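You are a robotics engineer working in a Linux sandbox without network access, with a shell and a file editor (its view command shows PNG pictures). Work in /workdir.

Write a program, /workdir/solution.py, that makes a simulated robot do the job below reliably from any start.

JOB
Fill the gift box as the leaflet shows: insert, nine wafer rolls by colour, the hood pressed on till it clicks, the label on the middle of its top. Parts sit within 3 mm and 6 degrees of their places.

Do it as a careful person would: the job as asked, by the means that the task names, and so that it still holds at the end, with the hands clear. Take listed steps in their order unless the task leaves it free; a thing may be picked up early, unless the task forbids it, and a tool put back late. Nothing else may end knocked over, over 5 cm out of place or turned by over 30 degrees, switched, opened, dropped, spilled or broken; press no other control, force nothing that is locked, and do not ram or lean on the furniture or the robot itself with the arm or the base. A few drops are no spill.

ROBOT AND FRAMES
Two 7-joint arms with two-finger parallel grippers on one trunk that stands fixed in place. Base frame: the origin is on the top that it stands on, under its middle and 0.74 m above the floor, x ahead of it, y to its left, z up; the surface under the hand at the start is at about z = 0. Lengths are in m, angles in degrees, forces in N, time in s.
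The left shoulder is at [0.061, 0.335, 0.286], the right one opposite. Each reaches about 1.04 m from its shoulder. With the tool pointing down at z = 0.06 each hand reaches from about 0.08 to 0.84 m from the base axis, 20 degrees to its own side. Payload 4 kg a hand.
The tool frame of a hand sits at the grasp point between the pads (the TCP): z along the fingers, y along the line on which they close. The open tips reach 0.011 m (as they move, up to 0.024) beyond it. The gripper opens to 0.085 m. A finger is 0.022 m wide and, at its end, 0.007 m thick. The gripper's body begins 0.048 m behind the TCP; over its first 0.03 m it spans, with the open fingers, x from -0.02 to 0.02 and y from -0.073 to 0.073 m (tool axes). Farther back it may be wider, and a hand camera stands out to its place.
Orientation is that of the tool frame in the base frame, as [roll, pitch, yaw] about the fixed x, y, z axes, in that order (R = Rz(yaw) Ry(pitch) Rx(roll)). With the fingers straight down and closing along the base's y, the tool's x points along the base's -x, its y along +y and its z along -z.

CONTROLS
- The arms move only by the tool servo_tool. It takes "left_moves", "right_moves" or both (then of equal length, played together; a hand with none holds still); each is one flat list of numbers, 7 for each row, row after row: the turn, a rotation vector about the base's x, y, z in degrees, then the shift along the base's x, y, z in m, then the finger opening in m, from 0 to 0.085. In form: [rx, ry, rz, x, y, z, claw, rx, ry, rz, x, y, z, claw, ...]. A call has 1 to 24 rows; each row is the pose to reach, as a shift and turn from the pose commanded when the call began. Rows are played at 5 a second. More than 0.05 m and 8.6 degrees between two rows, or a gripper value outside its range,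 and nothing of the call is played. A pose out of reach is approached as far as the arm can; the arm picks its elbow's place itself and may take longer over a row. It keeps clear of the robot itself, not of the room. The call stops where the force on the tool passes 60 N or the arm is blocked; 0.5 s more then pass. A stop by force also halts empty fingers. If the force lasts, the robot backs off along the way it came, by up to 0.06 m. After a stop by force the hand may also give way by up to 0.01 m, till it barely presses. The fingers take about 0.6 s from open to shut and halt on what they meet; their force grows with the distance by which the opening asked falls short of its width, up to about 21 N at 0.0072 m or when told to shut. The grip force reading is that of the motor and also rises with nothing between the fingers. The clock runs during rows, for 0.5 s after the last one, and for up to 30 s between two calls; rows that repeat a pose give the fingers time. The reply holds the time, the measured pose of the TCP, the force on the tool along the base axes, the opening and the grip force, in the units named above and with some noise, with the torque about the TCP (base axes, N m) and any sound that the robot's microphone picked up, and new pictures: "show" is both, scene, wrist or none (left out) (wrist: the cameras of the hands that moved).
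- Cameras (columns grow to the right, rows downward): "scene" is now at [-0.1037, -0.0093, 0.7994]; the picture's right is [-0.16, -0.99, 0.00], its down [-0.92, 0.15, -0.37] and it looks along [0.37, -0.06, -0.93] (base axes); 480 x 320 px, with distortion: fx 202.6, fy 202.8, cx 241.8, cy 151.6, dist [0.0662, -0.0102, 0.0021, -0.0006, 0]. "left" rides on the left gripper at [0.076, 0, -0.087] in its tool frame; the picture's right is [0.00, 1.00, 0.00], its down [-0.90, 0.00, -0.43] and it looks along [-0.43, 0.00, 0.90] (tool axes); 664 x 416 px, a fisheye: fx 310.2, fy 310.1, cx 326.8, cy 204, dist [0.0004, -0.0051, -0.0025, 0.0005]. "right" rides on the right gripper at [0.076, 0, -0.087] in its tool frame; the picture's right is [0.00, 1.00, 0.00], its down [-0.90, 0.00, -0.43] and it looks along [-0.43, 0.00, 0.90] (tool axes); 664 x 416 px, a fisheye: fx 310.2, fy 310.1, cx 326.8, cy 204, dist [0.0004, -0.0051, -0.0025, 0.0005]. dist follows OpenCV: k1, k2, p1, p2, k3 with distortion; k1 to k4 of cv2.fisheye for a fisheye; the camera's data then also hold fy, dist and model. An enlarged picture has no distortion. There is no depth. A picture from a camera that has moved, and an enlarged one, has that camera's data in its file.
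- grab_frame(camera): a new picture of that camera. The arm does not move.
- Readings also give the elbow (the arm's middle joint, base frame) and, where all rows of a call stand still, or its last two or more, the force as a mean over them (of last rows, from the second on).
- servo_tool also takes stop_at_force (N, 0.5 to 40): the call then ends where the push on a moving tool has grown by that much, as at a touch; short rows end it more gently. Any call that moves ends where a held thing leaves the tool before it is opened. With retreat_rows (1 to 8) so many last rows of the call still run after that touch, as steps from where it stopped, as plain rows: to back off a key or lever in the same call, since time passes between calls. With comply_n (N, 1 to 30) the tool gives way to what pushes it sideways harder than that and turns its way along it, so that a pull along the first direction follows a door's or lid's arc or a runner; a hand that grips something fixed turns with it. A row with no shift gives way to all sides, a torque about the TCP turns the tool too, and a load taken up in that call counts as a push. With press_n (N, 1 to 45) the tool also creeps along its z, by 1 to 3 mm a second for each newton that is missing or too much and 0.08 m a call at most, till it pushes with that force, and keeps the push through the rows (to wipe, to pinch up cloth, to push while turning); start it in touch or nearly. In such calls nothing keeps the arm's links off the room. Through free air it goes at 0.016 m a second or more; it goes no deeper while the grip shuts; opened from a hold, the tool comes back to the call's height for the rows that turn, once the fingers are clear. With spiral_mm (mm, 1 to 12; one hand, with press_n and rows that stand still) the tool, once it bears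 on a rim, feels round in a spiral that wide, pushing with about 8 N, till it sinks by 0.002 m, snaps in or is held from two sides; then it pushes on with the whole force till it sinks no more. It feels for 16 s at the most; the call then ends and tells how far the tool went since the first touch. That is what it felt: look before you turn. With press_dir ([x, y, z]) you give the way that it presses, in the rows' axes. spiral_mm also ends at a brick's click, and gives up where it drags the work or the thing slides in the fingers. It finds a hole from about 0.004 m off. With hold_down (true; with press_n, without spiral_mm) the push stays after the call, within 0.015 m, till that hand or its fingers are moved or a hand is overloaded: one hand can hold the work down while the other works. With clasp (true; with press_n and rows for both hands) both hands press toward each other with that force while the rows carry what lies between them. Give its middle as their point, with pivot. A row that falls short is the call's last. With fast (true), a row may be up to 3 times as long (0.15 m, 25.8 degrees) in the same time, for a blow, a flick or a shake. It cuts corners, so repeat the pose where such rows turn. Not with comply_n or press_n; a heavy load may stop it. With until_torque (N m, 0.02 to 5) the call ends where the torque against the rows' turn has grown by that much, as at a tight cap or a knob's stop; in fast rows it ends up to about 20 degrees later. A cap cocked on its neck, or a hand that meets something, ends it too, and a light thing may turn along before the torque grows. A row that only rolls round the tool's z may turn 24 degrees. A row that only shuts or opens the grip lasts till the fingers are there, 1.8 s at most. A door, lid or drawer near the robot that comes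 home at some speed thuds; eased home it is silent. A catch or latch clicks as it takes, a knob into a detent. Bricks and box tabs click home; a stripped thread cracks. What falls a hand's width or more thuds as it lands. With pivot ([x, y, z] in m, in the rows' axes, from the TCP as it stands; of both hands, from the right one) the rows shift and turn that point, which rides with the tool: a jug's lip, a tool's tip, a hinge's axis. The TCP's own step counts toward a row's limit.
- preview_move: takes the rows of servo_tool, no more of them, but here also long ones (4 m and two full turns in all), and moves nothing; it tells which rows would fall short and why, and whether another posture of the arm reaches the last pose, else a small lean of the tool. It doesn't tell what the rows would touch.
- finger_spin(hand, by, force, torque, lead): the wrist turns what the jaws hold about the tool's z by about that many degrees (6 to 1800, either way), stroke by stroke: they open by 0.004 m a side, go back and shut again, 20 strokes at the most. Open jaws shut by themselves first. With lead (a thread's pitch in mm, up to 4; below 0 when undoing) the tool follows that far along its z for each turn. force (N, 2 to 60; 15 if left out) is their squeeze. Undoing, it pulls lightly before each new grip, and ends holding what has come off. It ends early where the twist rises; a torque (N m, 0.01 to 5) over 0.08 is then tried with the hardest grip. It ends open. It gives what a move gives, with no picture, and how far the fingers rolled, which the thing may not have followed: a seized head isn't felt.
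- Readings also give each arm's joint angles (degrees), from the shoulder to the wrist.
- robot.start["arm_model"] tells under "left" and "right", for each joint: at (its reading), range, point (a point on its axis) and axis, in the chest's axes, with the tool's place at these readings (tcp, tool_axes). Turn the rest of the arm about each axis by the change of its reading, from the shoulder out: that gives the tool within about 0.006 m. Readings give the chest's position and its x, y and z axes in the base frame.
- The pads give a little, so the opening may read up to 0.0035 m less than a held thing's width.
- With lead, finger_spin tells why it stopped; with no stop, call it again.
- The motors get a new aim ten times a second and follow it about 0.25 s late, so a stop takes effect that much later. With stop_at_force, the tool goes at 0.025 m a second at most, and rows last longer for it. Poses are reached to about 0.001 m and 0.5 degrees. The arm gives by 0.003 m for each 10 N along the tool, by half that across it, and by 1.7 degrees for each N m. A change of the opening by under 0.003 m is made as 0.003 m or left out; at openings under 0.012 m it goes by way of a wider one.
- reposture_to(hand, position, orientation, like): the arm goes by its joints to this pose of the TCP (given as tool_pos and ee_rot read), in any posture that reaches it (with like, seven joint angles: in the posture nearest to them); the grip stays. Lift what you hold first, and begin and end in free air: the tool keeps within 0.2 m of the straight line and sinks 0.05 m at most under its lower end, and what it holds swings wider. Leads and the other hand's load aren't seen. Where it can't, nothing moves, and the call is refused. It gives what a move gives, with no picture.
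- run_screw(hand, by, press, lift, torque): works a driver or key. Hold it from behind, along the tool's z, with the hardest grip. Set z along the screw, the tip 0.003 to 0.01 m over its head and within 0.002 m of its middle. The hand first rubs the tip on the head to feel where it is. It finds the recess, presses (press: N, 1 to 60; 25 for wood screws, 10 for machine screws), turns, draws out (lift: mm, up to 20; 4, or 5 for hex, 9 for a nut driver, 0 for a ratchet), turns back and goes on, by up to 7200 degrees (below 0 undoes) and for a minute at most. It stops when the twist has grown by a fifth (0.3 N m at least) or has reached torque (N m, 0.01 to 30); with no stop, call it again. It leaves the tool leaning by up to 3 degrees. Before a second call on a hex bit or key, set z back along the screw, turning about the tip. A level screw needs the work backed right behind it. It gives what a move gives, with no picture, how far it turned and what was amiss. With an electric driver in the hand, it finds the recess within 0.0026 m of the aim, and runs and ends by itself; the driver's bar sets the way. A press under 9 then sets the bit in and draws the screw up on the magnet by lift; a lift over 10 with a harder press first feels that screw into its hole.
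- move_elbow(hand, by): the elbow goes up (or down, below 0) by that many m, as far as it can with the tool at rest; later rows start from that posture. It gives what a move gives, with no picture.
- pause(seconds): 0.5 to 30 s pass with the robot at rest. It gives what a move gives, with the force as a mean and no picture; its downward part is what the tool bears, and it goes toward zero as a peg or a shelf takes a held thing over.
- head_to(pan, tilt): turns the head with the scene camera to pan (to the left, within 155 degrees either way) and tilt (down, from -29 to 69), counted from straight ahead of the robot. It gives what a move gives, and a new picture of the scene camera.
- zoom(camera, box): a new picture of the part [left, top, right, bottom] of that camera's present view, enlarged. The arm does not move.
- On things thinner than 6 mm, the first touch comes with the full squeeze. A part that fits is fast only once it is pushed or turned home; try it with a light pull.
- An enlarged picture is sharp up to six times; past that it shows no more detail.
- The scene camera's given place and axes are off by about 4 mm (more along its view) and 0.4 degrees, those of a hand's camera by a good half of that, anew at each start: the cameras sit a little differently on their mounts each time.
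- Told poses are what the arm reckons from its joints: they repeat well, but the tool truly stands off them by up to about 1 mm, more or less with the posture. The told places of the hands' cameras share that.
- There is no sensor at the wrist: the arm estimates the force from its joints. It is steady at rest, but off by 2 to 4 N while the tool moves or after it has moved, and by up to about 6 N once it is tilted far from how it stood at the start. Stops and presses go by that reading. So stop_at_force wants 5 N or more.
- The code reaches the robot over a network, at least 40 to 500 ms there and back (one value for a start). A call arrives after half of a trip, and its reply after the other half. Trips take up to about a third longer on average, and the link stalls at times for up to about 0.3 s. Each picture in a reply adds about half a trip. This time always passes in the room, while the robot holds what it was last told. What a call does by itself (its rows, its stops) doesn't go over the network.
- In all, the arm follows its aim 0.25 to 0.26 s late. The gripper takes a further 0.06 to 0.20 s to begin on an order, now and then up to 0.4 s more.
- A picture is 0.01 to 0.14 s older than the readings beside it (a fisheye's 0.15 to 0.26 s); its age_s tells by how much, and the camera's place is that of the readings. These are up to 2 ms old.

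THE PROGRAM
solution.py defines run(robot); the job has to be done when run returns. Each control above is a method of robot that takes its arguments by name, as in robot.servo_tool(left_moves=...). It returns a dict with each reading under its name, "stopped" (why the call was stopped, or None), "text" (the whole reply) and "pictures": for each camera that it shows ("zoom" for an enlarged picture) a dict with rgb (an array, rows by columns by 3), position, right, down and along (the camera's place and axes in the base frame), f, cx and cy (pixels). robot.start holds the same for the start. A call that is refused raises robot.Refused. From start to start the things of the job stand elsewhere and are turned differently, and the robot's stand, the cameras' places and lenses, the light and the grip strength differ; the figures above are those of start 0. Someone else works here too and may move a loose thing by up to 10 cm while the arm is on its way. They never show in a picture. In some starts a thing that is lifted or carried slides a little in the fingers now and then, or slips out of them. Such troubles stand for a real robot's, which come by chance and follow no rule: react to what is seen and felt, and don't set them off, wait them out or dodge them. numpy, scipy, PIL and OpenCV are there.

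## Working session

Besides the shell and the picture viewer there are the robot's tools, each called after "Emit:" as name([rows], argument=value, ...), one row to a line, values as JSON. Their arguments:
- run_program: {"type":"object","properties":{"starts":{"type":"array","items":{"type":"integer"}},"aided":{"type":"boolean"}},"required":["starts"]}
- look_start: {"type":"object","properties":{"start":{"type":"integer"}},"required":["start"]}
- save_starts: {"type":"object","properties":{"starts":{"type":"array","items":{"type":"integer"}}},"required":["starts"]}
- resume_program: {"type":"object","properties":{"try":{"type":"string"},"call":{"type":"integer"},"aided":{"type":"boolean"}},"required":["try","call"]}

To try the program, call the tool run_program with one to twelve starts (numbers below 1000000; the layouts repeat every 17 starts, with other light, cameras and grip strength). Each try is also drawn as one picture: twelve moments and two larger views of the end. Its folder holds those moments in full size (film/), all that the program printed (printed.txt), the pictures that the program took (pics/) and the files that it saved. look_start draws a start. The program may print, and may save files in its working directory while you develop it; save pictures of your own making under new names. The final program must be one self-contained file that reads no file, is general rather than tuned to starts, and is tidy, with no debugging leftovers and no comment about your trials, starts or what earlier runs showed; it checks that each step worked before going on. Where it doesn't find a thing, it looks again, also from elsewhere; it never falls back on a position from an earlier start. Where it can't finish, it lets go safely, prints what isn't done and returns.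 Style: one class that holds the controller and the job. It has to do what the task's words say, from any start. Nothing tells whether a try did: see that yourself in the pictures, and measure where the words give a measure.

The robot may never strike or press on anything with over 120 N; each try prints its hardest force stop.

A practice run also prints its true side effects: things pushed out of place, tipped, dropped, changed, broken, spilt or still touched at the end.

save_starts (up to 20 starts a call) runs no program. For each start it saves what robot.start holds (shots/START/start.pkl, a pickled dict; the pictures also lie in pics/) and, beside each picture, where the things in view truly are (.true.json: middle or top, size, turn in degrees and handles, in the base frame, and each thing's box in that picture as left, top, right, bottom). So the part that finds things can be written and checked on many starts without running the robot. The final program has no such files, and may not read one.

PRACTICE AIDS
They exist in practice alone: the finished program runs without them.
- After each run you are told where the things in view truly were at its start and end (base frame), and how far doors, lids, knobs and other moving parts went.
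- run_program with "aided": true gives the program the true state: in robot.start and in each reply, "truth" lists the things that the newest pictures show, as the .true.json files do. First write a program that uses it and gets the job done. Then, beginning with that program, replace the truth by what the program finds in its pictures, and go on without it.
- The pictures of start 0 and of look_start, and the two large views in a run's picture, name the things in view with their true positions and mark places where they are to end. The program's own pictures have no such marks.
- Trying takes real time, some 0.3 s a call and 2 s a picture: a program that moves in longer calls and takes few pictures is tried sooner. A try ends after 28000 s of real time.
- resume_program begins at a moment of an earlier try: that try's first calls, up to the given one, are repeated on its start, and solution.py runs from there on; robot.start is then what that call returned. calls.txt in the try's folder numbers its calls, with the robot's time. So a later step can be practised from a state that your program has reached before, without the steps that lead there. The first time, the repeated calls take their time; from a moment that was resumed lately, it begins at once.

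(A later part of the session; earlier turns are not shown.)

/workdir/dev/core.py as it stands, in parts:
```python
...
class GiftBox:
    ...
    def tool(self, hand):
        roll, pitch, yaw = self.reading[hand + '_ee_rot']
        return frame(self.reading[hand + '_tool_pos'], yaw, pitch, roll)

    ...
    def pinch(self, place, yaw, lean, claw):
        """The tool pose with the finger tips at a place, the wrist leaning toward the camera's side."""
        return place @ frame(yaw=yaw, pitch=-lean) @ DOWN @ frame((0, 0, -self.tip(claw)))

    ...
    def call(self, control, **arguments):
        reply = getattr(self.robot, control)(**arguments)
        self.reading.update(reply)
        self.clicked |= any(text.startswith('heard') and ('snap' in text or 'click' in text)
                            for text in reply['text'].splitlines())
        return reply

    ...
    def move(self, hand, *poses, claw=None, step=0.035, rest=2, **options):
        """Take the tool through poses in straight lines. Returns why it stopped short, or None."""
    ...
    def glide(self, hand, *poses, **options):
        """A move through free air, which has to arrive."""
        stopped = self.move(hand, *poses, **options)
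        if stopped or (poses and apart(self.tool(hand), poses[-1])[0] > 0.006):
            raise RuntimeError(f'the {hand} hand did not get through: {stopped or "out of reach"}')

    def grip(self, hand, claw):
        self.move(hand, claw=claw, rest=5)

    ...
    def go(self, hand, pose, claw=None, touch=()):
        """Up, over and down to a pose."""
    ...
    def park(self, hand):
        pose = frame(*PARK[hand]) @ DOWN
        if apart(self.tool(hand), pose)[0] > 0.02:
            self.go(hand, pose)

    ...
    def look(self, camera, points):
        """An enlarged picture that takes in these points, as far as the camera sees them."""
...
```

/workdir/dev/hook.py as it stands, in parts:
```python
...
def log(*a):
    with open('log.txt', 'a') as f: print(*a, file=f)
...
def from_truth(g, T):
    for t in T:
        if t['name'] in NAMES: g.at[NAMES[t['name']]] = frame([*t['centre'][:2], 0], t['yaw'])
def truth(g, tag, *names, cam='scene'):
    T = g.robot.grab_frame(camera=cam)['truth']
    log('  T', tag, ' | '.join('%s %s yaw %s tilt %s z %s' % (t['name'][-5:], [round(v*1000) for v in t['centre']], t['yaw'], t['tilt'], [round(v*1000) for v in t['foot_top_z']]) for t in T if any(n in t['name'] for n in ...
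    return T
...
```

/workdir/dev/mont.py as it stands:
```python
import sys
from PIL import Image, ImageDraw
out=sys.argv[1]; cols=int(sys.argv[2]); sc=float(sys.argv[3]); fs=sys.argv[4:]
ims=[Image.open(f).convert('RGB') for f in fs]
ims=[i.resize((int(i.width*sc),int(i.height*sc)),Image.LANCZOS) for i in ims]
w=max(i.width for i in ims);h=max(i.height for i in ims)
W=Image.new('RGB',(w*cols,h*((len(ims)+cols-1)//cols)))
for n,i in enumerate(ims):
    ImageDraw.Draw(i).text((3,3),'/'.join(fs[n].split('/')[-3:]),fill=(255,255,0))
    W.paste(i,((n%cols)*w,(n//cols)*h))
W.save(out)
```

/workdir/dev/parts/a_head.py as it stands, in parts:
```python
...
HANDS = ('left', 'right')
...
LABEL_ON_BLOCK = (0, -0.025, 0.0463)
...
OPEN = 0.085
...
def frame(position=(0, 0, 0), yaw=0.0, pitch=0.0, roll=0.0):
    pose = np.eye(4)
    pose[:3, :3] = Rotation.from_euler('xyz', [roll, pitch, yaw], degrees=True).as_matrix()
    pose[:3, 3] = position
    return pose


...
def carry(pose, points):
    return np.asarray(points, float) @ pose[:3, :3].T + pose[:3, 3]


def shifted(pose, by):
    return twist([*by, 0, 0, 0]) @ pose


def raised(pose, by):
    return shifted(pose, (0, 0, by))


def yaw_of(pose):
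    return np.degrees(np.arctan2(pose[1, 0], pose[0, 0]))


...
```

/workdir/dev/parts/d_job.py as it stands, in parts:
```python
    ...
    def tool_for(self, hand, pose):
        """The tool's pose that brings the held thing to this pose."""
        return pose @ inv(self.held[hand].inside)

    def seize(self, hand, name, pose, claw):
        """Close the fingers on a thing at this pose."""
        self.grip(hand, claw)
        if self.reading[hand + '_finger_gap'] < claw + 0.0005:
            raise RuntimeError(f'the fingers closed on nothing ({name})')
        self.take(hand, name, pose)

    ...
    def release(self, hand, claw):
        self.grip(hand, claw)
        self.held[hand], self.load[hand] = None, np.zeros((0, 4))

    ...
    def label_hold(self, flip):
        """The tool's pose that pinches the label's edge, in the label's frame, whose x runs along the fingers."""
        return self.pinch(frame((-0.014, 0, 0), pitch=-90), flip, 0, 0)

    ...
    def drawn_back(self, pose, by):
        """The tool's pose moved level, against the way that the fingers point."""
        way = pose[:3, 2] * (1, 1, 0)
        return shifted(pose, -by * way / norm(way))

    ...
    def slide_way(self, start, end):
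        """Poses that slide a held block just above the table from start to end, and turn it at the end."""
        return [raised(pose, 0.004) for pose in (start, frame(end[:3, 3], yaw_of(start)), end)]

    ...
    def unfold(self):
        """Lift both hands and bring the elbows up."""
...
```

```bash
cd /workdir; cat dev/hook.py dev/build.py dev/e2.py dev/e4.py dev/lab.sh; ls runs
```

```text
# ================================================================== DEV HOOKS
import pickle, traceback, os
np.set_printoptions(precision=4, suppress=True, linewidth=200)
def log(*a):
    with open('log.txt', 'a') as f: print(*a, file=f)
def P(p):
    if p is None: return 'None'
    r = Rotation.from_matrix(p[:3, :3]).as_euler('xyz', degrees=True)
    return '[%.1f %.1f %.1f|%.1f %.1f %.1f]' % (*(p[:3, 3]*1000), *r)
class Spy:
    def __init__(s, r, n=0): s.__dict__.update(r=r, n=n, pic=0, truth=None)
    def __getattr__(s, k):
        a = getattr(s.r, k)
        if k in ('start', 'Refused'): return a
        def f(**kw):
            s.n += 1
            try: rep = a(**kw)
            except s.r.Refused as e:
                log('  #%d REFUSED' % s.n, k, str(e)[:200]); raise
            if rep.get('truth'): s.truth = rep['truth']
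            if 'heard' in rep['text']: log('  HEARD', k, [x for x in rep if 'hear' in x], [l for l in rep['text'].splitlines() if 'heard' in l][:2])
            if k == 'zoom': s.pic = s.n; s.last_pic = rep['pictures']['zoom']
            elif k in ('servo_tool', 'reposture_to', 'pause', 'move_elbow'):
                h = kw.get('hand') or ('left' if 'left_moves' in kw else 'right')
                extra = [l[:230] for l in rep['text'].split('\n') if l.strip() and not any(w in l for w in ('time:', '_tool_pos', '_ee_rot', '_force:', '_torque', '_gap', 'angles', '_elbow', 'chest', 'head pan', 'allow a turn', '_mean', 'truth'))]
                log('  #%d %.0fs %s %s' % (s.n, rep['time'], k[:3], h[0]), [round(v*1000, 1) for v in rep[h+'_tool_pos']], rep[h+'_ee_rot'], 'F', rep[h+'_contact_force'], 'g %.1f %.1f' % (rep[h+'_finger_gap']*1000, rep[h+'_finger_force']),
                    [int(v) for v in rep[h+'_joint angles']] if k[0] in 'rm' else {a: b for a, b in kw.items() if 'moves' not in a} or '', ('STOP '+str(rep['stopped'])) if rep['stopped'] else '', extra or '')
            return rep
        return f
def overlay(g, shot, name, pose, path):
    sc = 1.5; im = cv2.resize(shot.rgb[..., ::-1], None, fx=sc, fy=sc, interpolation=cv2.INTER_CUBIC); eye = g.eye(shot)
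    cs, _ = cv2.findContours(cv2.resize(shot.hidden, None, fx=sc, fy=sc).astype(np.uint8), cv2.RETR_LIST, cv2.CHAIN_APPROX_NONE); cv2.drawContours(im, cs, -1, (255, 128, 0), 1)
    for pts, tan, look in g.outline(name, carry(np.linalg.inv(pose), eye[:3, 3])):
        f, n, s, seen, clear = g.edge_points(shot, eye, carry(pose, pts), tan@pose[:3, :3].T, look, .0007)
        for uv, col in ((g.project(shot, carry(pose, pts)), (255, 0, 255)), (f[clear], (255, 255, 0))):
            for u, v in uv:
                if abs(u)+abs(v) < 5000: cv2.circle(im, (int((u+.5)*sc*16-8), int((v+.5)*sc*16-8)), 20, col, -1, cv2.LINE_AA, 4)
    cv2.imwrite(path, im, [cv2.IMWRITE_JPEG_QUALITY, 88])
def state(g): return {k: v for k, v in g.__dict__.items() if k not in ('robot', 'reading')}
class Dev(GiftBox):
    def develop(s, camera, picture, points):
        shot = super().develop(camera, picture, points); shot.rgb = picture['rgb']; shot.n = s.robot.pic
        cv2.imwrite('z%03d.png' % shot.n, picture['rgb'][..., ::-1])
        pickle.dump(dict(camera=camera, pic={k: v for k, v in picture.items() if k != 'rgb'}, trim=s.trim, tone=s.table_tone, at=s.at, filled=s.filled, mount=s.mount, done=s.done, stock=s.stock, claw=s.claw, load=s.load, held=s.held,
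                         reading={k: v for k, v in s.reading.items() if k not in ('pictures', 'text', 'truth', 'arm_model')}, truth=s.robot.truth), open('z%03d.pkl' % shot.n, 'wb'))
        return shot
    def search(s, shots, name, *a, **k):
        p, sc = super().search(shots, name, *a, **k); log('  z%d search %s %.2f' % (shots[0].n, name, sc), P(p)); return p, sc
    def fit(s, shots, name, pose, *a, **k):
        p, sh = super().fit(shots, name, pose, *a, **k); d = np.linalg.inv(pose)@p
        log('  z%d fit %s %.2f' % (shots[0].n, name, sh), P(p), 'd', P(d), ('trim '+P(s.trim[shots[0].camera])) if len(shots) > 1 else '')
        overlay(s, shots[0], name, p, 'f%03d_%s.jpg' % (shots[0].n, name.replace(' ', ''))); return p, sh
    def move(s, hand, *poses, **k):
        r = super().move(hand, *poses, **k)
        if poses: log('       err', P(np.linalg.inv(frame(poses[-1][:3, 3]))@s.tool(hand)@np.linalg.inv(poses[-1])@frame(poses[-1][:3, 3])))
        return r
def traced(name):
    def f(s, *a, **k):
        log('> %s #%d' % (name, s.robot.n), [x for x in a if isinstance(x, (str, int, float))])
        if name.startswith(('place_', 'press_')) or name in ('survey',): pickle.dump(state(s), open('s%03d_%s.pkl' % (s.robot.n, name), 'wb'))
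        try: r = getattr(GiftBox, name)(s, *a, **k)
        except RuntimeError as e:
            log('! %s: %s' % (name, str(e)[:200])); raise
        if name.startswith('plan_'): log('<', name, [P(x) if getattr(x, 'shape', 0) == (4, 4) else x for x in r or ()])
        return r
    return f
for _n in dir(GiftBox):
    if _n.startswith(('place_', 'plan_', 'fetch_', 'aim_', 'press_', 'sink_', 'recover', 'put_')) and _n != 'plan_laying' or _n in ('survey', 'calibrate', 'let_go'): setattr(Dev, _n, traced(_n))
RESUME = None
EXP = None
NAMES={'gift box base':'base','holed insert':'insert','clear hood':'hood','roll rack':'rack','label block':'block','leaflet':'leaflet'}
def from_truth(g, T):
    for t in T:
        if t['name'] in NAMES: g.at[NAMES[t['name']]] = frame([*t['centre'][:2], 0], t['yaw'])
def truth(g, tag, *names, cam='scene'):
    T = g.robot.grab_frame(camera=cam)['truth']
    log('  T', tag, ' | '.join('%s %s yaw %s tilt %s z %s' % (t['name'][-5:], [round(v*1000) for v in t['centre']], t['yaw'], t['tilt'], [round(v*1000) for v in t['foot_top_z']]) for t in T if any(n in t['name'] for n in names)))
    return T
def run(robot):
    try:
        if RESUME:
            g = Dev.__new__(Dev); g.__dict__.update(pickle.load(open(RESUME[0], 'rb'))); g.robot = Spy(robot, int(os.path.basename(RESUME[0])[1:4])); g.reading = dict(robot.start)
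            exec(RESUME[1], globals(), {'g': g})
        elif EXP:
            g = Dev(Spy(robot)); globals().update(g=g, K=int(os.getcwd().split('start')[-1].split('_')[0].split('/')[0]) if 'start' in os.getcwd() else os.getcwd()); exec(EXP, globals())
        else:
            Dev(Spy(robot)).run()
    except Exception:
        log(traceback.format_exc()); print(traceback.format_exc()[-400:])
import sys
s=''.join(open('dev/parts/%s.py'%n).read() for n in ('a_head','b_motion','c_vision','d_job'))
open('dev/core.py','w').write(s)
if len(sys.argv)>1:
    s+=open('dev/hook.py').read()
    if sys.argv[1]=='exp': s=s.replace('EXP = None','EXP = %r'%open(sys.argv[2]).read())
    if len(sys.argv)>3: s=s.replace('RESUME = None','RESUME = %r'%((sys.argv[2],open(sys.argv[3]).read() if sys.argv[3].endswith('.py') else sys.argv[3]),))
open('solution.py','w').write(s); compile(s,'solution.py','exec')
g.homes = {}
_m = Dev.move
def mv(g, hand, *a, _m=_m, **k):
    r = _m(g, hand, *a, **k)
    if any(h and h.name in ('label',) for h in g.held.values()) or getattr(g, 'lab', 0):
        g.lab = 1; truth(g, '', 'label', 'hood')
    return r
Dev.move = mv
try: g.place_label()
finally: truth(g, 'end', 'label', 'hood')
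g.let_go()
for h in HANDS: g.park(h)
V = {247:('deep',0,.0065,0), 264:('rolled',20,.014,0), 281:('deep',0,.005,1), 298:('roll',0,.014,1), 315:('deep',0,.009,0), 332:('roll',0,.014,1)}
way, roll, out, keep = V[K]; log('VARIANT', V[K])
g.unfold()
g.call('head_to', pan=0, tilt=60)
from_truth(g, g.robot.start['truth'])
for h in HANDS: g.park(h)
T = truth(g, 'start', 'label'); from_truth(g, T)
lab = [t for t in T if t['name']=='gift label'][0]
home = g.at['block'] = frame((*lab['centre'][:2], 0), yaw_of(g.at['block'])) @ frame((0,.025,0))
holder, hand, flip = 'left', 'right', -90
hold = g.pinch(frame((0, .004, 0.02)), -90, 12, .07)
spot = home @ frame(yaw=105)
g.go(holder, raised(home@hold, .05), OPEN); g.glide(holder, home@hold, step=.01); g.seize(holder, 'block', home, .06); del g.at['block']
g.glide(holder, *[g.tool_for(holder, p) for p in g.slide_way(home, spot)+[spot]], step=.012)
if not keep: g.release(holder, OPEN); g.park(holder)
T = truth(g, 'turned', 'label'); lab = [t for t in T if t['name']=='gift label'][0]
spot = frame((*lab['centre'][:2], 0), lab['yaw']) @ frame((0,.025,0))
bent = g.label_bent(spot); grasp = bent @ frame((.014-out,0,0)) @ g.label_hold(flip) @ frame(yaw=roll)
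g.go(hand, g.drawn_back(grasp, .04), .016)
g.glide(hand, g.drawn_back(grasp, .02), step=.015); g.move(hand, grasp, step=.005, stop_at_force=10)
g.grip(hand, 0)
def report(tag):
    r = g.reading; log('   TQ', r[hand+'_ft_torque'], 'holder F', r[holder+'_contact_force'], r[holder+'_ft_torque'], r.get('heard'))
    truth(g, tag, 'label')
def pic():
    g.table_tone[hand] = np.zeros(3, np.float32); g.look(hand, carry(spot@frame(LABEL_ON_BLOCK), list(product((-.03,.03),(-.03,.03),(-.01,.03)))))
report('first'); report('shut'); pic()
for i in range(1, 7):
    p = raised(grasp @ frame(yaw=2*i), .0005*i) if way == 'roll' else raised(grasp, .002*i)
    g.move(hand, p, step=.002, rest=3); report('%s %d' % (way, i))
g.move(hand, raised(g.tool(hand), .012), step=.002); report('lift'); pic()
g.table_tone['scene'] = np.zeros(3, np.float32); g.call('head_to', pan=0, tilt=10)
for d in "$@"; do echo == $d; awk '/VARIANT|cost/{print} /T shut/{f=1} f' $d/log.txt | grep -v "  err" | sed -E 's/^  #[0-9]+ [0-9]+s ser [lr] //; s/yaw //g; s/tilt/t/g; s/holder F/H/; s/ None//; s/,//g' | awk '/^  T /{print l " " $0; l=""; next} {l=l " " $0}' | sed -E 's/\[-?[0-9.]+ -?[0-9.]+ -?[0-9.]+\] F/F/; s/ +/ /g' | cut -c1-230; done
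002_start1
003_start0
004_start17
004_start18
004_start19
004_start20
004_start21
004_start22
004_start23
004_start24
004_start25
004_start26
004_start27
004_start28
005_start25
006_start1
007_start1
008_start0
009_start0
010_start0
011_start0
012_start0
013_start1
013_start9
014_start2
015_start8
015_start9
016_start10
017_start1
018_start1
019_start16
019_start9
020_start111
020_start128
020_start43
020_start60
020_start77
020_start94
021_start9
022_start9
023_start145
023_start162
023_start179
023_start230
024_start145
024_start179
024_start196
024_start213
025_start247
025_start264
025_start298
025_start315
026_start9
```

```bash
cd /workdir; cat > dev/e5.py <<'EOF'
V = {9:('pitch',0,0), 111:('peelback',0,0), 179:('offcentre',1,0), 77:('rolledshut',1,22)}
way, keep, roll = V[K]; log('VARIANT', V[K])
g.homes = {}
g.unfold()
g.call('head_to', pan=0, tilt=60)
from_truth(g, g.robot.start['truth'])
for h in HANDS: g.park(h)
T = truth(g, 'start', 'label'); from_truth(g, T)
lab = [t for t in T if t['name']=='gift label'][0]
home = g.at['block'] = frame((*lab['centre'][:2], 0), yaw_of(g.at['block'])) @ frame((0,.025,0))
holder, hand, flip = 'left', 'right', -90
hold = g.pinch(frame((0, -.004, 0.02)), -90, 12, .07)
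spot = home @ frame(yaw=105)
g.go(holder, raised(home@hold, .05), OPEN); g.glide(holder, home@hold, step=.01); g.seize(holder, 'block', home, .06); del g.at['block']
g.glide(holder, *[g.tool_for(holder, p) for p in g.slide_way(home, spot)+[spot]], step=.012)
if not keep: g.release(holder, OPEN); g.park(holder)
T = truth(g, 'turned', 'label'); lab = [t for t in T if t['name']=='gift label'][0]
spot = frame((*lab['centre'][:2], 0), lab['yaw']) @ frame((0,.025,0))
H = spot @ frame(LABEL_ON_BLOCK, 90) @ frame((-0.008, 0, 0.0005))
def at(th, side=0): return H @ frame(pitch=th) @ frame((.008, side, 0)) @ g.label_hold(flip)
grasp = at(20, .013 if way == 'offcentre' else 0) @ frame(yaw=roll)
if way == 'offcentre': grasp = grasp @ frame((0,0,.003))
g.go(hand, g.drawn_back(grasp, .04), .018)
g.glide(hand, g.drawn_back(grasp, .02), step=.015); g.move(hand, grasp, step=.005, stop_at_force=10)
g.grip(hand, 0)
def report(tag):
    r = g.reading; log('   TQ', r[hand+'_ft_torque'], 'holder F', r[holder+'_contact_force'])
    truth(g, tag, 'label')
def pic(cam='scene'):
    g.table_tone[cam] = np.zeros(3, np.float32); g.look(cam, carry(spot@frame(LABEL_ON_BLOCK), list(product((-.03,.03),(-.03,.03),(-.01,.03)))))
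report('shut'); pic(hand)
if way == 'pitch':
    for th in (45, 70, 90, 105, 120):
        g.move(hand, raised(at(th), .0015), step=.01, rest=3); report('pitch %d' % th)
    pic(hand)
if way == 'peelback':
    g.move(hand, at(45), at(70), at(90), step=.01, rest=3); report('pitch 90'); pic(hand)
    for i in (1, 2, 3):
        g.move(hand, shifted(at(90), H[:3,0]*.003*i + (0,0,.003*i)), step=.002, rest=3); report('back %d' % i)
if way == 'offcentre':
    for i in range(1, 7):
        g.move(hand, raised(grasp, .0025*i), step=.002, rest=3); report('pull %d' % i)
if way == 'rolledshut':
    g.move(hand, raised(at(20), .002), step=.002, rest=3); report('unrolled')
g.move(hand, raised(g.tool(hand), .008), step=.002); report('lift'); pic(hand)
EOF
python dev/build.py exp dev/e5.py
```

```text
(no output)
```

Emit:
run_program(starts=[9,111,179,77], aided=true)

```text
start 9: the program ran to its end; ended at 83 s after 42 calls; force stops 0; side effects: gift label is still touched; picture: runs/027_start9/film.png
truly, at the start (base frame, m): gift box base middle [0.311, -0.084, 0.01], turned -28.0 degrees; holed insert middle [0.245, 0.183, 0.015], turned 78.0 degrees; pink wafer roll middle [0.265, -0.268, 0.048], turned -90.0 degrees; pink wafer roll middle [0.265, -0.32, 0.048], turned -90.0 degrees; pink wafer roll middle [0.265, -0.372, 0.048], turned -90.0 degrees; pink wafer roll middle [0.315, -0.268, 0.048], turned -90.0 degrees; chocolate wafer roll middle [0.315, -0.32, 0.048], turned -90.0 degrees; chocolate wafer roll middle [0.315, -0.372, 0.048], turned -90.0 degrees; green wafer roll middle [0.365, -0.268, 0.048], turned -90.0 degrees; green wafer roll middle [0.365, -0.32, 0.048], turned -90.0 degrees; green wafer roll middle [0.365, -0.372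, 0.048], turned -90.0 degrees; gift label middle [0.448, 0.015, 0.046], turned -99.0 degrees; clear hood middle [0.35, 0.142, 0.043], turned -99.0 degrees; leaflet middle [0.644, -0.021, 0.133], turned -90.0 degrees; label block middle [0.474, 0.011, 0.023], turned -99.0 degrees; roll rack middle [0.315, -0.32, 0.015], turned -90.0 degrees
truly, at the end (base frame, m): gift box base middle [0.311, -0.084, 0.01], turned -28.0 degrees; holed insert middle [0.245, 0.183, 0.015], turned 78.0 degrees; pink wafer roll middle [0.265, -0.268, 0.048], turned -90.0 degrees; pink wafer roll middle [0.265, -0.32, 0.048], turned -90.0 degrees; pink wafer roll middle [0.265, -0.372, 0.048], turned -90.0 degrees; pink wafer roll middle [0.315, -0.268, 0.048], turned -90.0 degrees; chocolate wafer roll middle [0.315, -0.32, 0.048], turned -90.0 degrees; chocolate wafer roll middle [0.315, -0.372, 0.048], turned -90.0 degrees; green wafer roll middle [0.365, -0.268, 0.048], turned -90.0 degrees; green wafer roll middle [0.365, -0.32, 0.048], turned -90.0 degrees; green wafer roll middle [0.365, -0.372, 0.048], turned -90.0 degrees; gift label middle [0.473, -0.01, 0.056], turned 6.0 degrees; clear hood middle [0.35, 0.142, 0.043], turned -99.0 degrees; label block middle [0.473, 0.007, 0.026], turned 6.0 degrees; leaflet middle [0.644, -0.021, 0.133], turned -90.0 degrees; tea towel middle [0.274, 0.47, 0.023], its own corners [[0.336, 0.571, 0.034], [0.222, 0.553, 0.001], [0.267, 0.422, 0.058], [0.37, 0.406, 0.005]], 26% lying open

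start 111: the program ran to its end; ended at 78 s after 39 calls; force stops 0; side effects: gift label is still touched; picture: runs/027_start111/film.png
truly, at the start (base frame, m): gift box base middle [0.311, -0.084, 0.01], turned -28.0 degrees; holed insert middle [0.245, 0.183, 0.015], turned 78.0 degrees; pink wafer roll middle [0.265, -0.268, 0.048], turned -90.0 degrees; pink wafer roll middle [0.265, -0.32, 0.048], turned -90.0 degrees; pink wafer roll middle [0.265, -0.372, 0.048], turned -90.0 degrees; pink wafer roll middle [0.315, -0.268, 0.048], turned -90.0 degrees; chocolate wafer roll middle [0.315, -0.32, 0.048], turned -90.0 degrees; chocolate wafer roll middle [0.315, -0.372, 0.048], turned -90.0 degrees; green wafer roll middle [0.365, -0.268, 0.048], turned -90.0 degrees; green wafer roll middle [0.365, -0.32, 0.048], turned -90.0 degrees; green wafer roll middle [0.365, -0.372, 0.048], turned -90.0 degrees; gift label middle [0.448, 0.015, 0.046], turned -99.0 degrees; clear hood middle [0.35, 0.142, 0.043], turned -99.0 degrees; leaflet middle [0.644, -0.021, 0.133], turned -90.0 degrees; label block middle [0.474, 0.011, 0.023], turned -99.0 degrees; roll rack middle [0.315, -0.32, 0.015], turned -90.0 degrees
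truly, at the end (base frame, m): gift box base middle [0.311, -0.084, 0.01], turned -28.0 degrees; holed insert middle [0.245, 0.183, 0.015], turned 78.0 degrees; pink wafer roll middle [0.265, -0.268, 0.048], turned -90.0 degrees; pink wafer roll middle [0.265, -0.32, 0.048], turned -90.0 degrees; pink wafer roll middle [0.265, -0.372, 0.048], turned -90.0 degrees; pink wafer roll middle [0.315, -0.268, 0.048], turned -90.0 degrees; chocolate wafer roll middle [0.315, -0.32, 0.048], turned -90.0 degrees; chocolate wafer roll middle [0.315, -0.372, 0.048], turned -90.0 degrees; green wafer roll middle [0.365, -0.268, 0.048], turned -90.0 degrees; green wafer roll middle [0.365, -0.32, 0.048], turned -90.0 degrees; green wafer roll middle [0.365, -0.372, 0.048], turned -90.0 degrees; gift label middle [0.473, 0.002, 0.065], turned 6.0 degrees; clear hood middle [0.35, 0.142, 0.043], turned -99.0 degrees; label block middle [0.471, 0.014, 0.03], turned 6.0 degrees; leaflet middle [0.644, -0.021, 0.133], turned -90.0 degrees; tea towel middle [0.274, 0.47, 0.023], its own corners [[0.336, 0.571, 0.034], [0.222, 0.553, 0.001], [0.267, 0.422, 0.058], [0.37, 0.406, 0.005]], 26% lying open

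start 179: the program ran to its end; ended at 65 s after 38 calls; force stops 0; side effects: gift label block is still touched; gift label is still touched; picture: runs/027_start179/film.png
truly, at the start (base frame, m): gift box base middle [0.311, -0.085, 0.01], turned -28.0 degrees; holed insert middle [0.245, 0.183, 0.015], turned 78.0 degrees; pink wafer roll middle [0.265, -0.268, 0.048], turned -90.0 degrees; pink wafer roll middle [0.265, -0.32, 0.048], turned -90.0 degrees; pink wafer roll middle [0.265, -0.372, 0.048], turned -90.0 degrees; pink wafer roll middle [0.315, -0.268, 0.048], turned -90.0 degrees; chocolate wafer roll middle [0.315, -0.32, 0.048], turned -90.0 degrees; chocolate wafer roll middle [0.315, -0.372, 0.048], turned -90.0 degrees; green wafer roll middle [0.365, -0.268, 0.048], turned -90.0 degrees; green wafer roll middle [0.365, -0.32, 0.048], turned -90.0 degrees; green wafer roll middle [0.365, -0.372, 0.048], turned -90.0 degrees; gift label middle [0.448, 0.015, 0.046], turned -100.0 degrees; clear hood middle [0.35, 0.142, 0.043], turned -99.0 degrees; label block middle [0.474, 0.011, 0.023], turned -100.0 degrees; leaflet middle [0.644, -0.022, 0.133], turned -90.0 degrees; roll rack middle [0.315, -0.32, 0.015], turned -90.0 degrees
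truly, at the end (base frame, m): gift box base middle [0.311, -0.085, 0.01], turned -28.0 degrees; holed insert middle [0.245, 0.183, 0.015], turned 78.0 degrees; pink wafer roll middle [0.265, -0.268, 0.048], turned -90.0 degrees; pink wafer roll middle [0.265, -0.32, 0.048], turned -90.0 degrees; pink wafer roll middle [0.265, -0.372, 0.048], turned -90.0 degrees; pink wafer roll middle [0.315, -0.268, 0.048], turned -90.0 degrees; chocolate wafer roll middle [0.315, -0.32, 0.048], turned -90.0 degrees; chocolate wafer roll middle [0.315, -0.372, 0.048], turned -90.0 degrees; green wafer roll middle [0.365, -0.268, 0.048], turned -90.0 degrees; green wafer roll middle [0.365, -0.32, 0.048], turned -90.0 degrees; green wafer roll middle [0.365, -0.372, 0.048], turned -90.0 degrees; gift label middle [0.474, -0.012, 0.065], turned 5.0 degrees; clear hood middle [0.35, 0.142, 0.043], turned -99.0 degrees; label block middle [0.473, 0.005, 0.034], turned 5.0 degrees; leaflet middle [0.644, -0.022, 0.133], turned -90.0 degrees; roll rack middle [0.315, -0.32, 0.015], turned -90.0 degrees

start 77: the program ran to its end; ended at 59 s after 28 calls; force stops 0; side effects: gift label block is still touched; gift label is still touched; picture: runs/027_start77/film.png
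truly, at the start (base frame, m): gift box base middle [0.311, -0.084, 0.01], turned -28.0 degrees; holed insert middle [0.245, 0.183, 0.015], turned 78.0 degrees; pink wafer roll middle [0.265, -0.268, 0.048], turned -90.0 degrees; pink wafer roll middle [0.265, -0.32, 0.048], turned -90.0 degrees; pink wafer roll middle [0.265, -0.372, 0.048], turned -90.0 degrees; pink wafer roll middle [0.315, -0.268, 0.048], turned -90.0 degrees; chocolate wafer roll middle [0.315, -0.32, 0.048], turned -90.0 degrees; chocolate wafer roll middle [0.315, -0.372, 0.048], turned -90.0 degrees; green wafer roll middle [0.365, -0.268, 0.048], turned -90.0 degrees; green wafer roll middle [0.365, -0.32, 0.048], turned -90.0 degrees; green wafer roll middle [0.365, -0.372, 0.048], turned -90.0 degrees; gift label middle [0.448, 0.015, 0.046], turned -99.0 degrees; clear hood middle [0.35, 0.142, 0.043], turned -99.0 degrees; label block middle [0.474, 0.011, 0.023], turned -99.0 degrees; leaflet middle [0.644, -0.021, 0.133], turned -90.0 degrees; roll rack middle [0.315, -0.32, 0.015], turned -90.0 degrees
truly, at the end (base frame, m): gift box base middle [0.311, -0.084, 0.01], turned -28.0 degrees; holed insert middle [0.245, 0.183, 0.015], turned 78.0 degrees; pink wafer roll middle [0.265, -0.268, 0.048], turned -90.0 degrees; pink wafer roll middle [0.265, -0.32, 0.048], turned -90.0 degrees; pink wafer roll middle [0.265, -0.372, 0.048], turned -90.0 degrees; pink wafer roll middle [0.315, -0.268, 0.048], turned -90.0 degrees; chocolate wafer roll middle [0.315, -0.32, 0.048], turned -90.0 degrees; chocolate wafer roll middle [0.315, -0.372, 0.048], turned -90.0 degrees; green wafer roll middle [0.365, -0.268, 0.048], turned -90.0 degrees; green wafer roll middle [0.365, -0.32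, 0.048], turned -90.0 degrees; green wafer roll middle [0.365, -0.372, 0.048], turned -90.0 degrees; gift label middle [0.475, -0.012, 0.055], turned 6.0 degrees; clear hood middle [0.35, 0.142, 0.043], turned -99.0 degrees; label block middle [0.473, 0.01, 0.027], turned 6.0 degrees; leaflet middle [0.644, -0.021, 0.133], turned -90.0 degrees; roll rack middle [0.315, -0.32, 0.015], turned -90.0 degrees
```

```bash
cd /workdir; cat > dev/lab.sh <<'EOF'
for d in "$@"; do echo == $d; awk '/VARIANT|cost|Traceback|Error/{print} /stop_at_force.: 10/{f=1} f' $d/log.txt | grep -v "  err" | sed -E 's/^  #[0-9]+ [0-9]+s ser [lr] //; s/yaw //g; s/tilt/t/g; s/holder F/H/; s/ None//; s/,//g' | awk '/^  T /{print l " " $0; l=""; next} {l=l " " $0}' | sed -E 's/\[-?[0-9.]+ -?[0-9.]+ -?[0-9.]+\] F/F/; s/ +/ /g' | rev | cut -c1-215 | rev; done
EOF
bash dev/lab.sh runs/027_start*; ls runs/027_start9
```

```text
== runs/027_start111
== runs/027_start179
== runs/027_start77
== runs/027_start9
calls.txt
film
film.png
log.txt
pics
printed.txt
solution.py
z028.pkl
z028.png
z039.pkl
z039.png
z042.pkl
z042.pngdev/lab.sh: line 1: rev: command not found
dev/lab.sh: line 1: rev: command not found
dev/lab.sh: line 1: rev: command not found
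dev/lab.sh: line 1: rev: command not found
dev/lab.sh: line 1: rev: command not found
dev/lab.sh: line 1: rev: command not found
dev/lab.sh: line 1: rev: command not found
dev/lab.sh: line 1: rev: command not found
```

```bash
cd /workdir; cat > dev/lab.sh <<'EOF'
for d in "$@"; do echo == $d; awk '/VARIANT|cost|Traceback|Error/{print} /stop_at_force.: 10/{f=1; next} f' $d/log.txt | grep -v "  err" | sed -E 's/^  #[0-9]+ [0-9]+s ser [lr] //; s/yaw //g; s/tilt/t/g; s/holder F/H/; s/ None//; s/,//g' | awk '/^  T /{print l " " $0; l=""; next} {l=l " " $0}' | sed -E 's/\[-?[0-9.]+ -?[0-9.]+ -?[0-9.]+\] F/F/; s/ +/ /g' | cut -c1-230; done
EOF
bash dev/lab.sh runs/027_start*; python dev/mont.py /tmp/m.png 3 0.6 runs/027_start9/z0*.png runs/027_start111/z0*.png
```

```text
== runs/027_start111
 VARIANT ('peelback' 0 0) [479.2 -50.2 56.7] F [-0.9 0.2 0.3] g 0.4 15.4 TQ [-0.17 0.21 -0.12] H [1.9 0.4 -1.4] T shut label [475 -14 48] 6.0 t 0 z [44 52] | block [472 12 23] 6.0 t 0 z [0 46]
 [475.6 -22.0 77.4] F [-0.5 0.8 0.8] g 0.4 16.0 TQ [-0.1 -0.16 0.03] H [2.0 0.4 -1.4] T pitch 90 label [474 -6 51] 6.0 t 0 z [39 62] | block [472 12 23] 6.0 t 0 z [0 46]
 [475.5 -18.7 79.4] F [-0.2 -0.4 -2.9] g 0.4 15.4 TQ [0.05 0.02 0.1] H [2.0 0.5 -1.4] T back 1 label [474 -3 53] 6.0 t 2 z [41 64] | block [471 15 24] 6.0 t 2 z [0 47]
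 [475.6 -16.0 82.2] F [-1.5 0.7 -2.0] g 0.4 16.3 TQ [-0.06 -0.17 0.1] H [1.9 0.5 -1.3] T back 2 label [474 -1 55] 6.0 t 4 z [43 67] | block [472 16 25] 6.0 t 4 z [0 50]
 [474.7 -12.9 85.6] F [0.2 0.7 -2.1] g 0.4 15.8 TQ [0.0 0.03 0.1] H [1.9 0.5 -1.3] T back 3 label [473 2 58] 6.0 t 7 z [46 70] | block [471 18 26] 6.0 t 7 z [0 53]
 [474.8 -12.8 93.6] F [0.4 -0.2 -2.0] g 0.4 16.2 TQ [0.0 0.05 0.09] H [1.9 0.5 -1.3] T lift label [473 2 65] 6.0 t 15 z [53 78] | block [471 14 30] 6.0 t 15 z [0 60]
== runs/027_start179
 VARIANT ('offcentre' 1 0) [465.0 -48.6 55.6] F [-1.7 1.5 -1.7] g 0.3 16.8 TQ [-0.26 -0.27 0.05] H [-0.1 2.1 2.9] T shut label [475 -13 48] 5.0 t 0 z [44 52] | block [473 12 23] 5.0 t 0 z [0 46]
 [465.2 -48.6 57.9] F [-1.5 1.4 -6.7] g 0.3 16.7 TQ [-0.33 -0.28 -0.06] H [0.2 2.6 5.1] T pull 1 label [475 -13 50] 5.0 t 1 z [46 55] | block [473 12 25] 5.0 t 1 z [1 48]
 [464.9 -48.2 59.7] F [-1.6 1.5 -6.3] g 0.3 16.6 TQ [-0.43 -0.22 -0.11] H [0.6 1.3 6.5] T pull 2 label [475 -13 52] 5.0 t 3 z [48 56] | block [473 11 25] 5.0 t 3 z [0 50]
 [464.9 -48.2 63.3] F [-1.3 3.5 -8.5] g 0.3 17.1 TQ [-0.45 -0.07 -0.08] H [0.1 -1.1 8.4] T pull 3 label [475 -13 55] 5.0 t 7 z [50 60] | block [473 10 27] 5.0 t 6 z [1 53]
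 [464.6 -47.2 66.0] F [-1.6 3.6 -9.9] g 0.3 16.5 TQ [-0.39 -0.05 -0.13] H [0.4 -1.6 9.1] T pull 4 label [475 -12 57] 5.0 t 10 z [51 63] | block [473 9 28] 5.0 t 10 z [0 55]
 [464.8 -47.6 67.4] F [-2.2 4.9 -10.9] g 0.3 16.8 TQ [-0.43 -0.07 -0.04] H [0.8 -2.7 10.1] T pull 5 label [475 -12 58] 5.0 t 10 z [52 64] | block [473 9 29] 5.0 t 10 z [1 57]
 [464.5 -48.1 70.3] F [-1.9 6.7 -12.7] g 0.3 16.4 TQ [-0.41 -0.18 -0.3] H [-0.3 -4.8 12.6] T pull 6 label [475 -13 60] 5.0 t 13 z [53 67] | block [473 7 30] 5.0 t 13 z [1 59]
 [463.7 -47.3 76.4] F [-0.3 7.8 -13.9] g 0.3 17.4 TQ [-0.6 -0.2 -0.18] H [-0.9 -6.4 14.9] T lift label [474 -12 65] 5.0 t 19 z [56 73] | block [473 5 34] 5.0 t 19 z [2 65]
== runs/027_start77
 VARIANT ('rolledshut' 1 22) [478.1 -50.4 56.5] F [1.1 1.4 -0.4] g 6.0 25.0 TQ [-0.02 -0.31 0.52] H [1.2 1.4 1.5] T shut label [475 -13 49] 5.0 t 1 z [43 55] | block [472 12 23] 5.0 t 0 z [0 46]
 [478.1 -50.4 58.4] F [0.6 2.3 -2.4] g 0.5 18.8 TQ [-0.38 -0.09 0.28] H [-0.3 1.4 3.6] T unrolled label [475 -13 50] 6.0 t 0 z [45 54] | block [473 12 24] 6.0 t 0 z [1 47]
 [478.1 -49.3 64.9] F [0.3 4.7 -6.5] g 0.8 18.8 TQ [-0.4 -0.18 0.2] H [0.6 -0.8 5.6] T lift label [475 -12 55] 6.0 t 7 z [50 61] | block [473 10 27] 6.0 t 7 z [0 53]
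== runs/027_start9
 VARIANT ('pitch' 0 0) [478.9 -50.1 57.1] F [-0.6 1.8 0.1] g 0.4 14.0 TQ [-0.22 0.02 0.07] H [0.3 2.2 0.6] T shut label [475 -13 49] 6.0 t 1 z [45 54] | block [473 12 24] 6.0 t 1 z [0 47]
 [477.6 -43.4 69.9] F [-0.6 0.1 -0.5] g 0.4 14.4 TQ [-0.3 0.17 0.18] H [0.3 2.3 0.6] T pitch 45 label [474 -11 53] 6.0 t 3 z [44 61] | block [472 11 24] 6.0 t 3 z [0 49]
 [477.1 -32.0 76.1] F [0.6 0.8 -0.7] g 0.4 14.0 TQ [-0.29 0.11 0.11] H [0.3 2.2 0.7] T pitch 70 label [474 -7 53] 6.0 t 2 z [42 64] | block [471 13 24] 6.0 t 2 z [0 48]
 [475.8 -21.8 78.4] F [0.0 -0.4 -1.3] g 0.4 13.6 TQ [-0.15 0.0 0.1] H [0.3 2.2 0.7] T pitch 90 label [474 -5 53] 6.0 t 2 z [42 65] | block [471 13 24] 6.0 t 2 z [0 48]
 [475.1 -13.8 78.9] F [0.6 1.8 2.7] g 0.4 14.4 TQ [-0.26 0.01 0.05] H [0.3 2.2 0.8] T pitch 105 label [473 -7 51] 6.0 t 0 z [39 62] | block [472 12 23] 6.0 t 0 z [0 46]
 [474.4 -7.7 75.0] F [-0.3 1.9 6.5] g 0.4 13.4 TQ [-0.15 -0.09 0.02] H [0.3 2.1 0.8] T pitch 120 label [474 -9 50] 6.0 t 1 z [40 60] | block [473 10 23] 6.0 t 1 z [0 47]
 [474.2 -7.9 81.5] F [0.3 1.2 -0.9] g 0.4 13.8 TQ [-0.32 0.02 -0.06] H [0.3 2.2 0.7] T lift label [473 -10 56] 6.0 t 6 z [46 67] | block [473 7 26] 6.0 t 6 z [0 52]
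```

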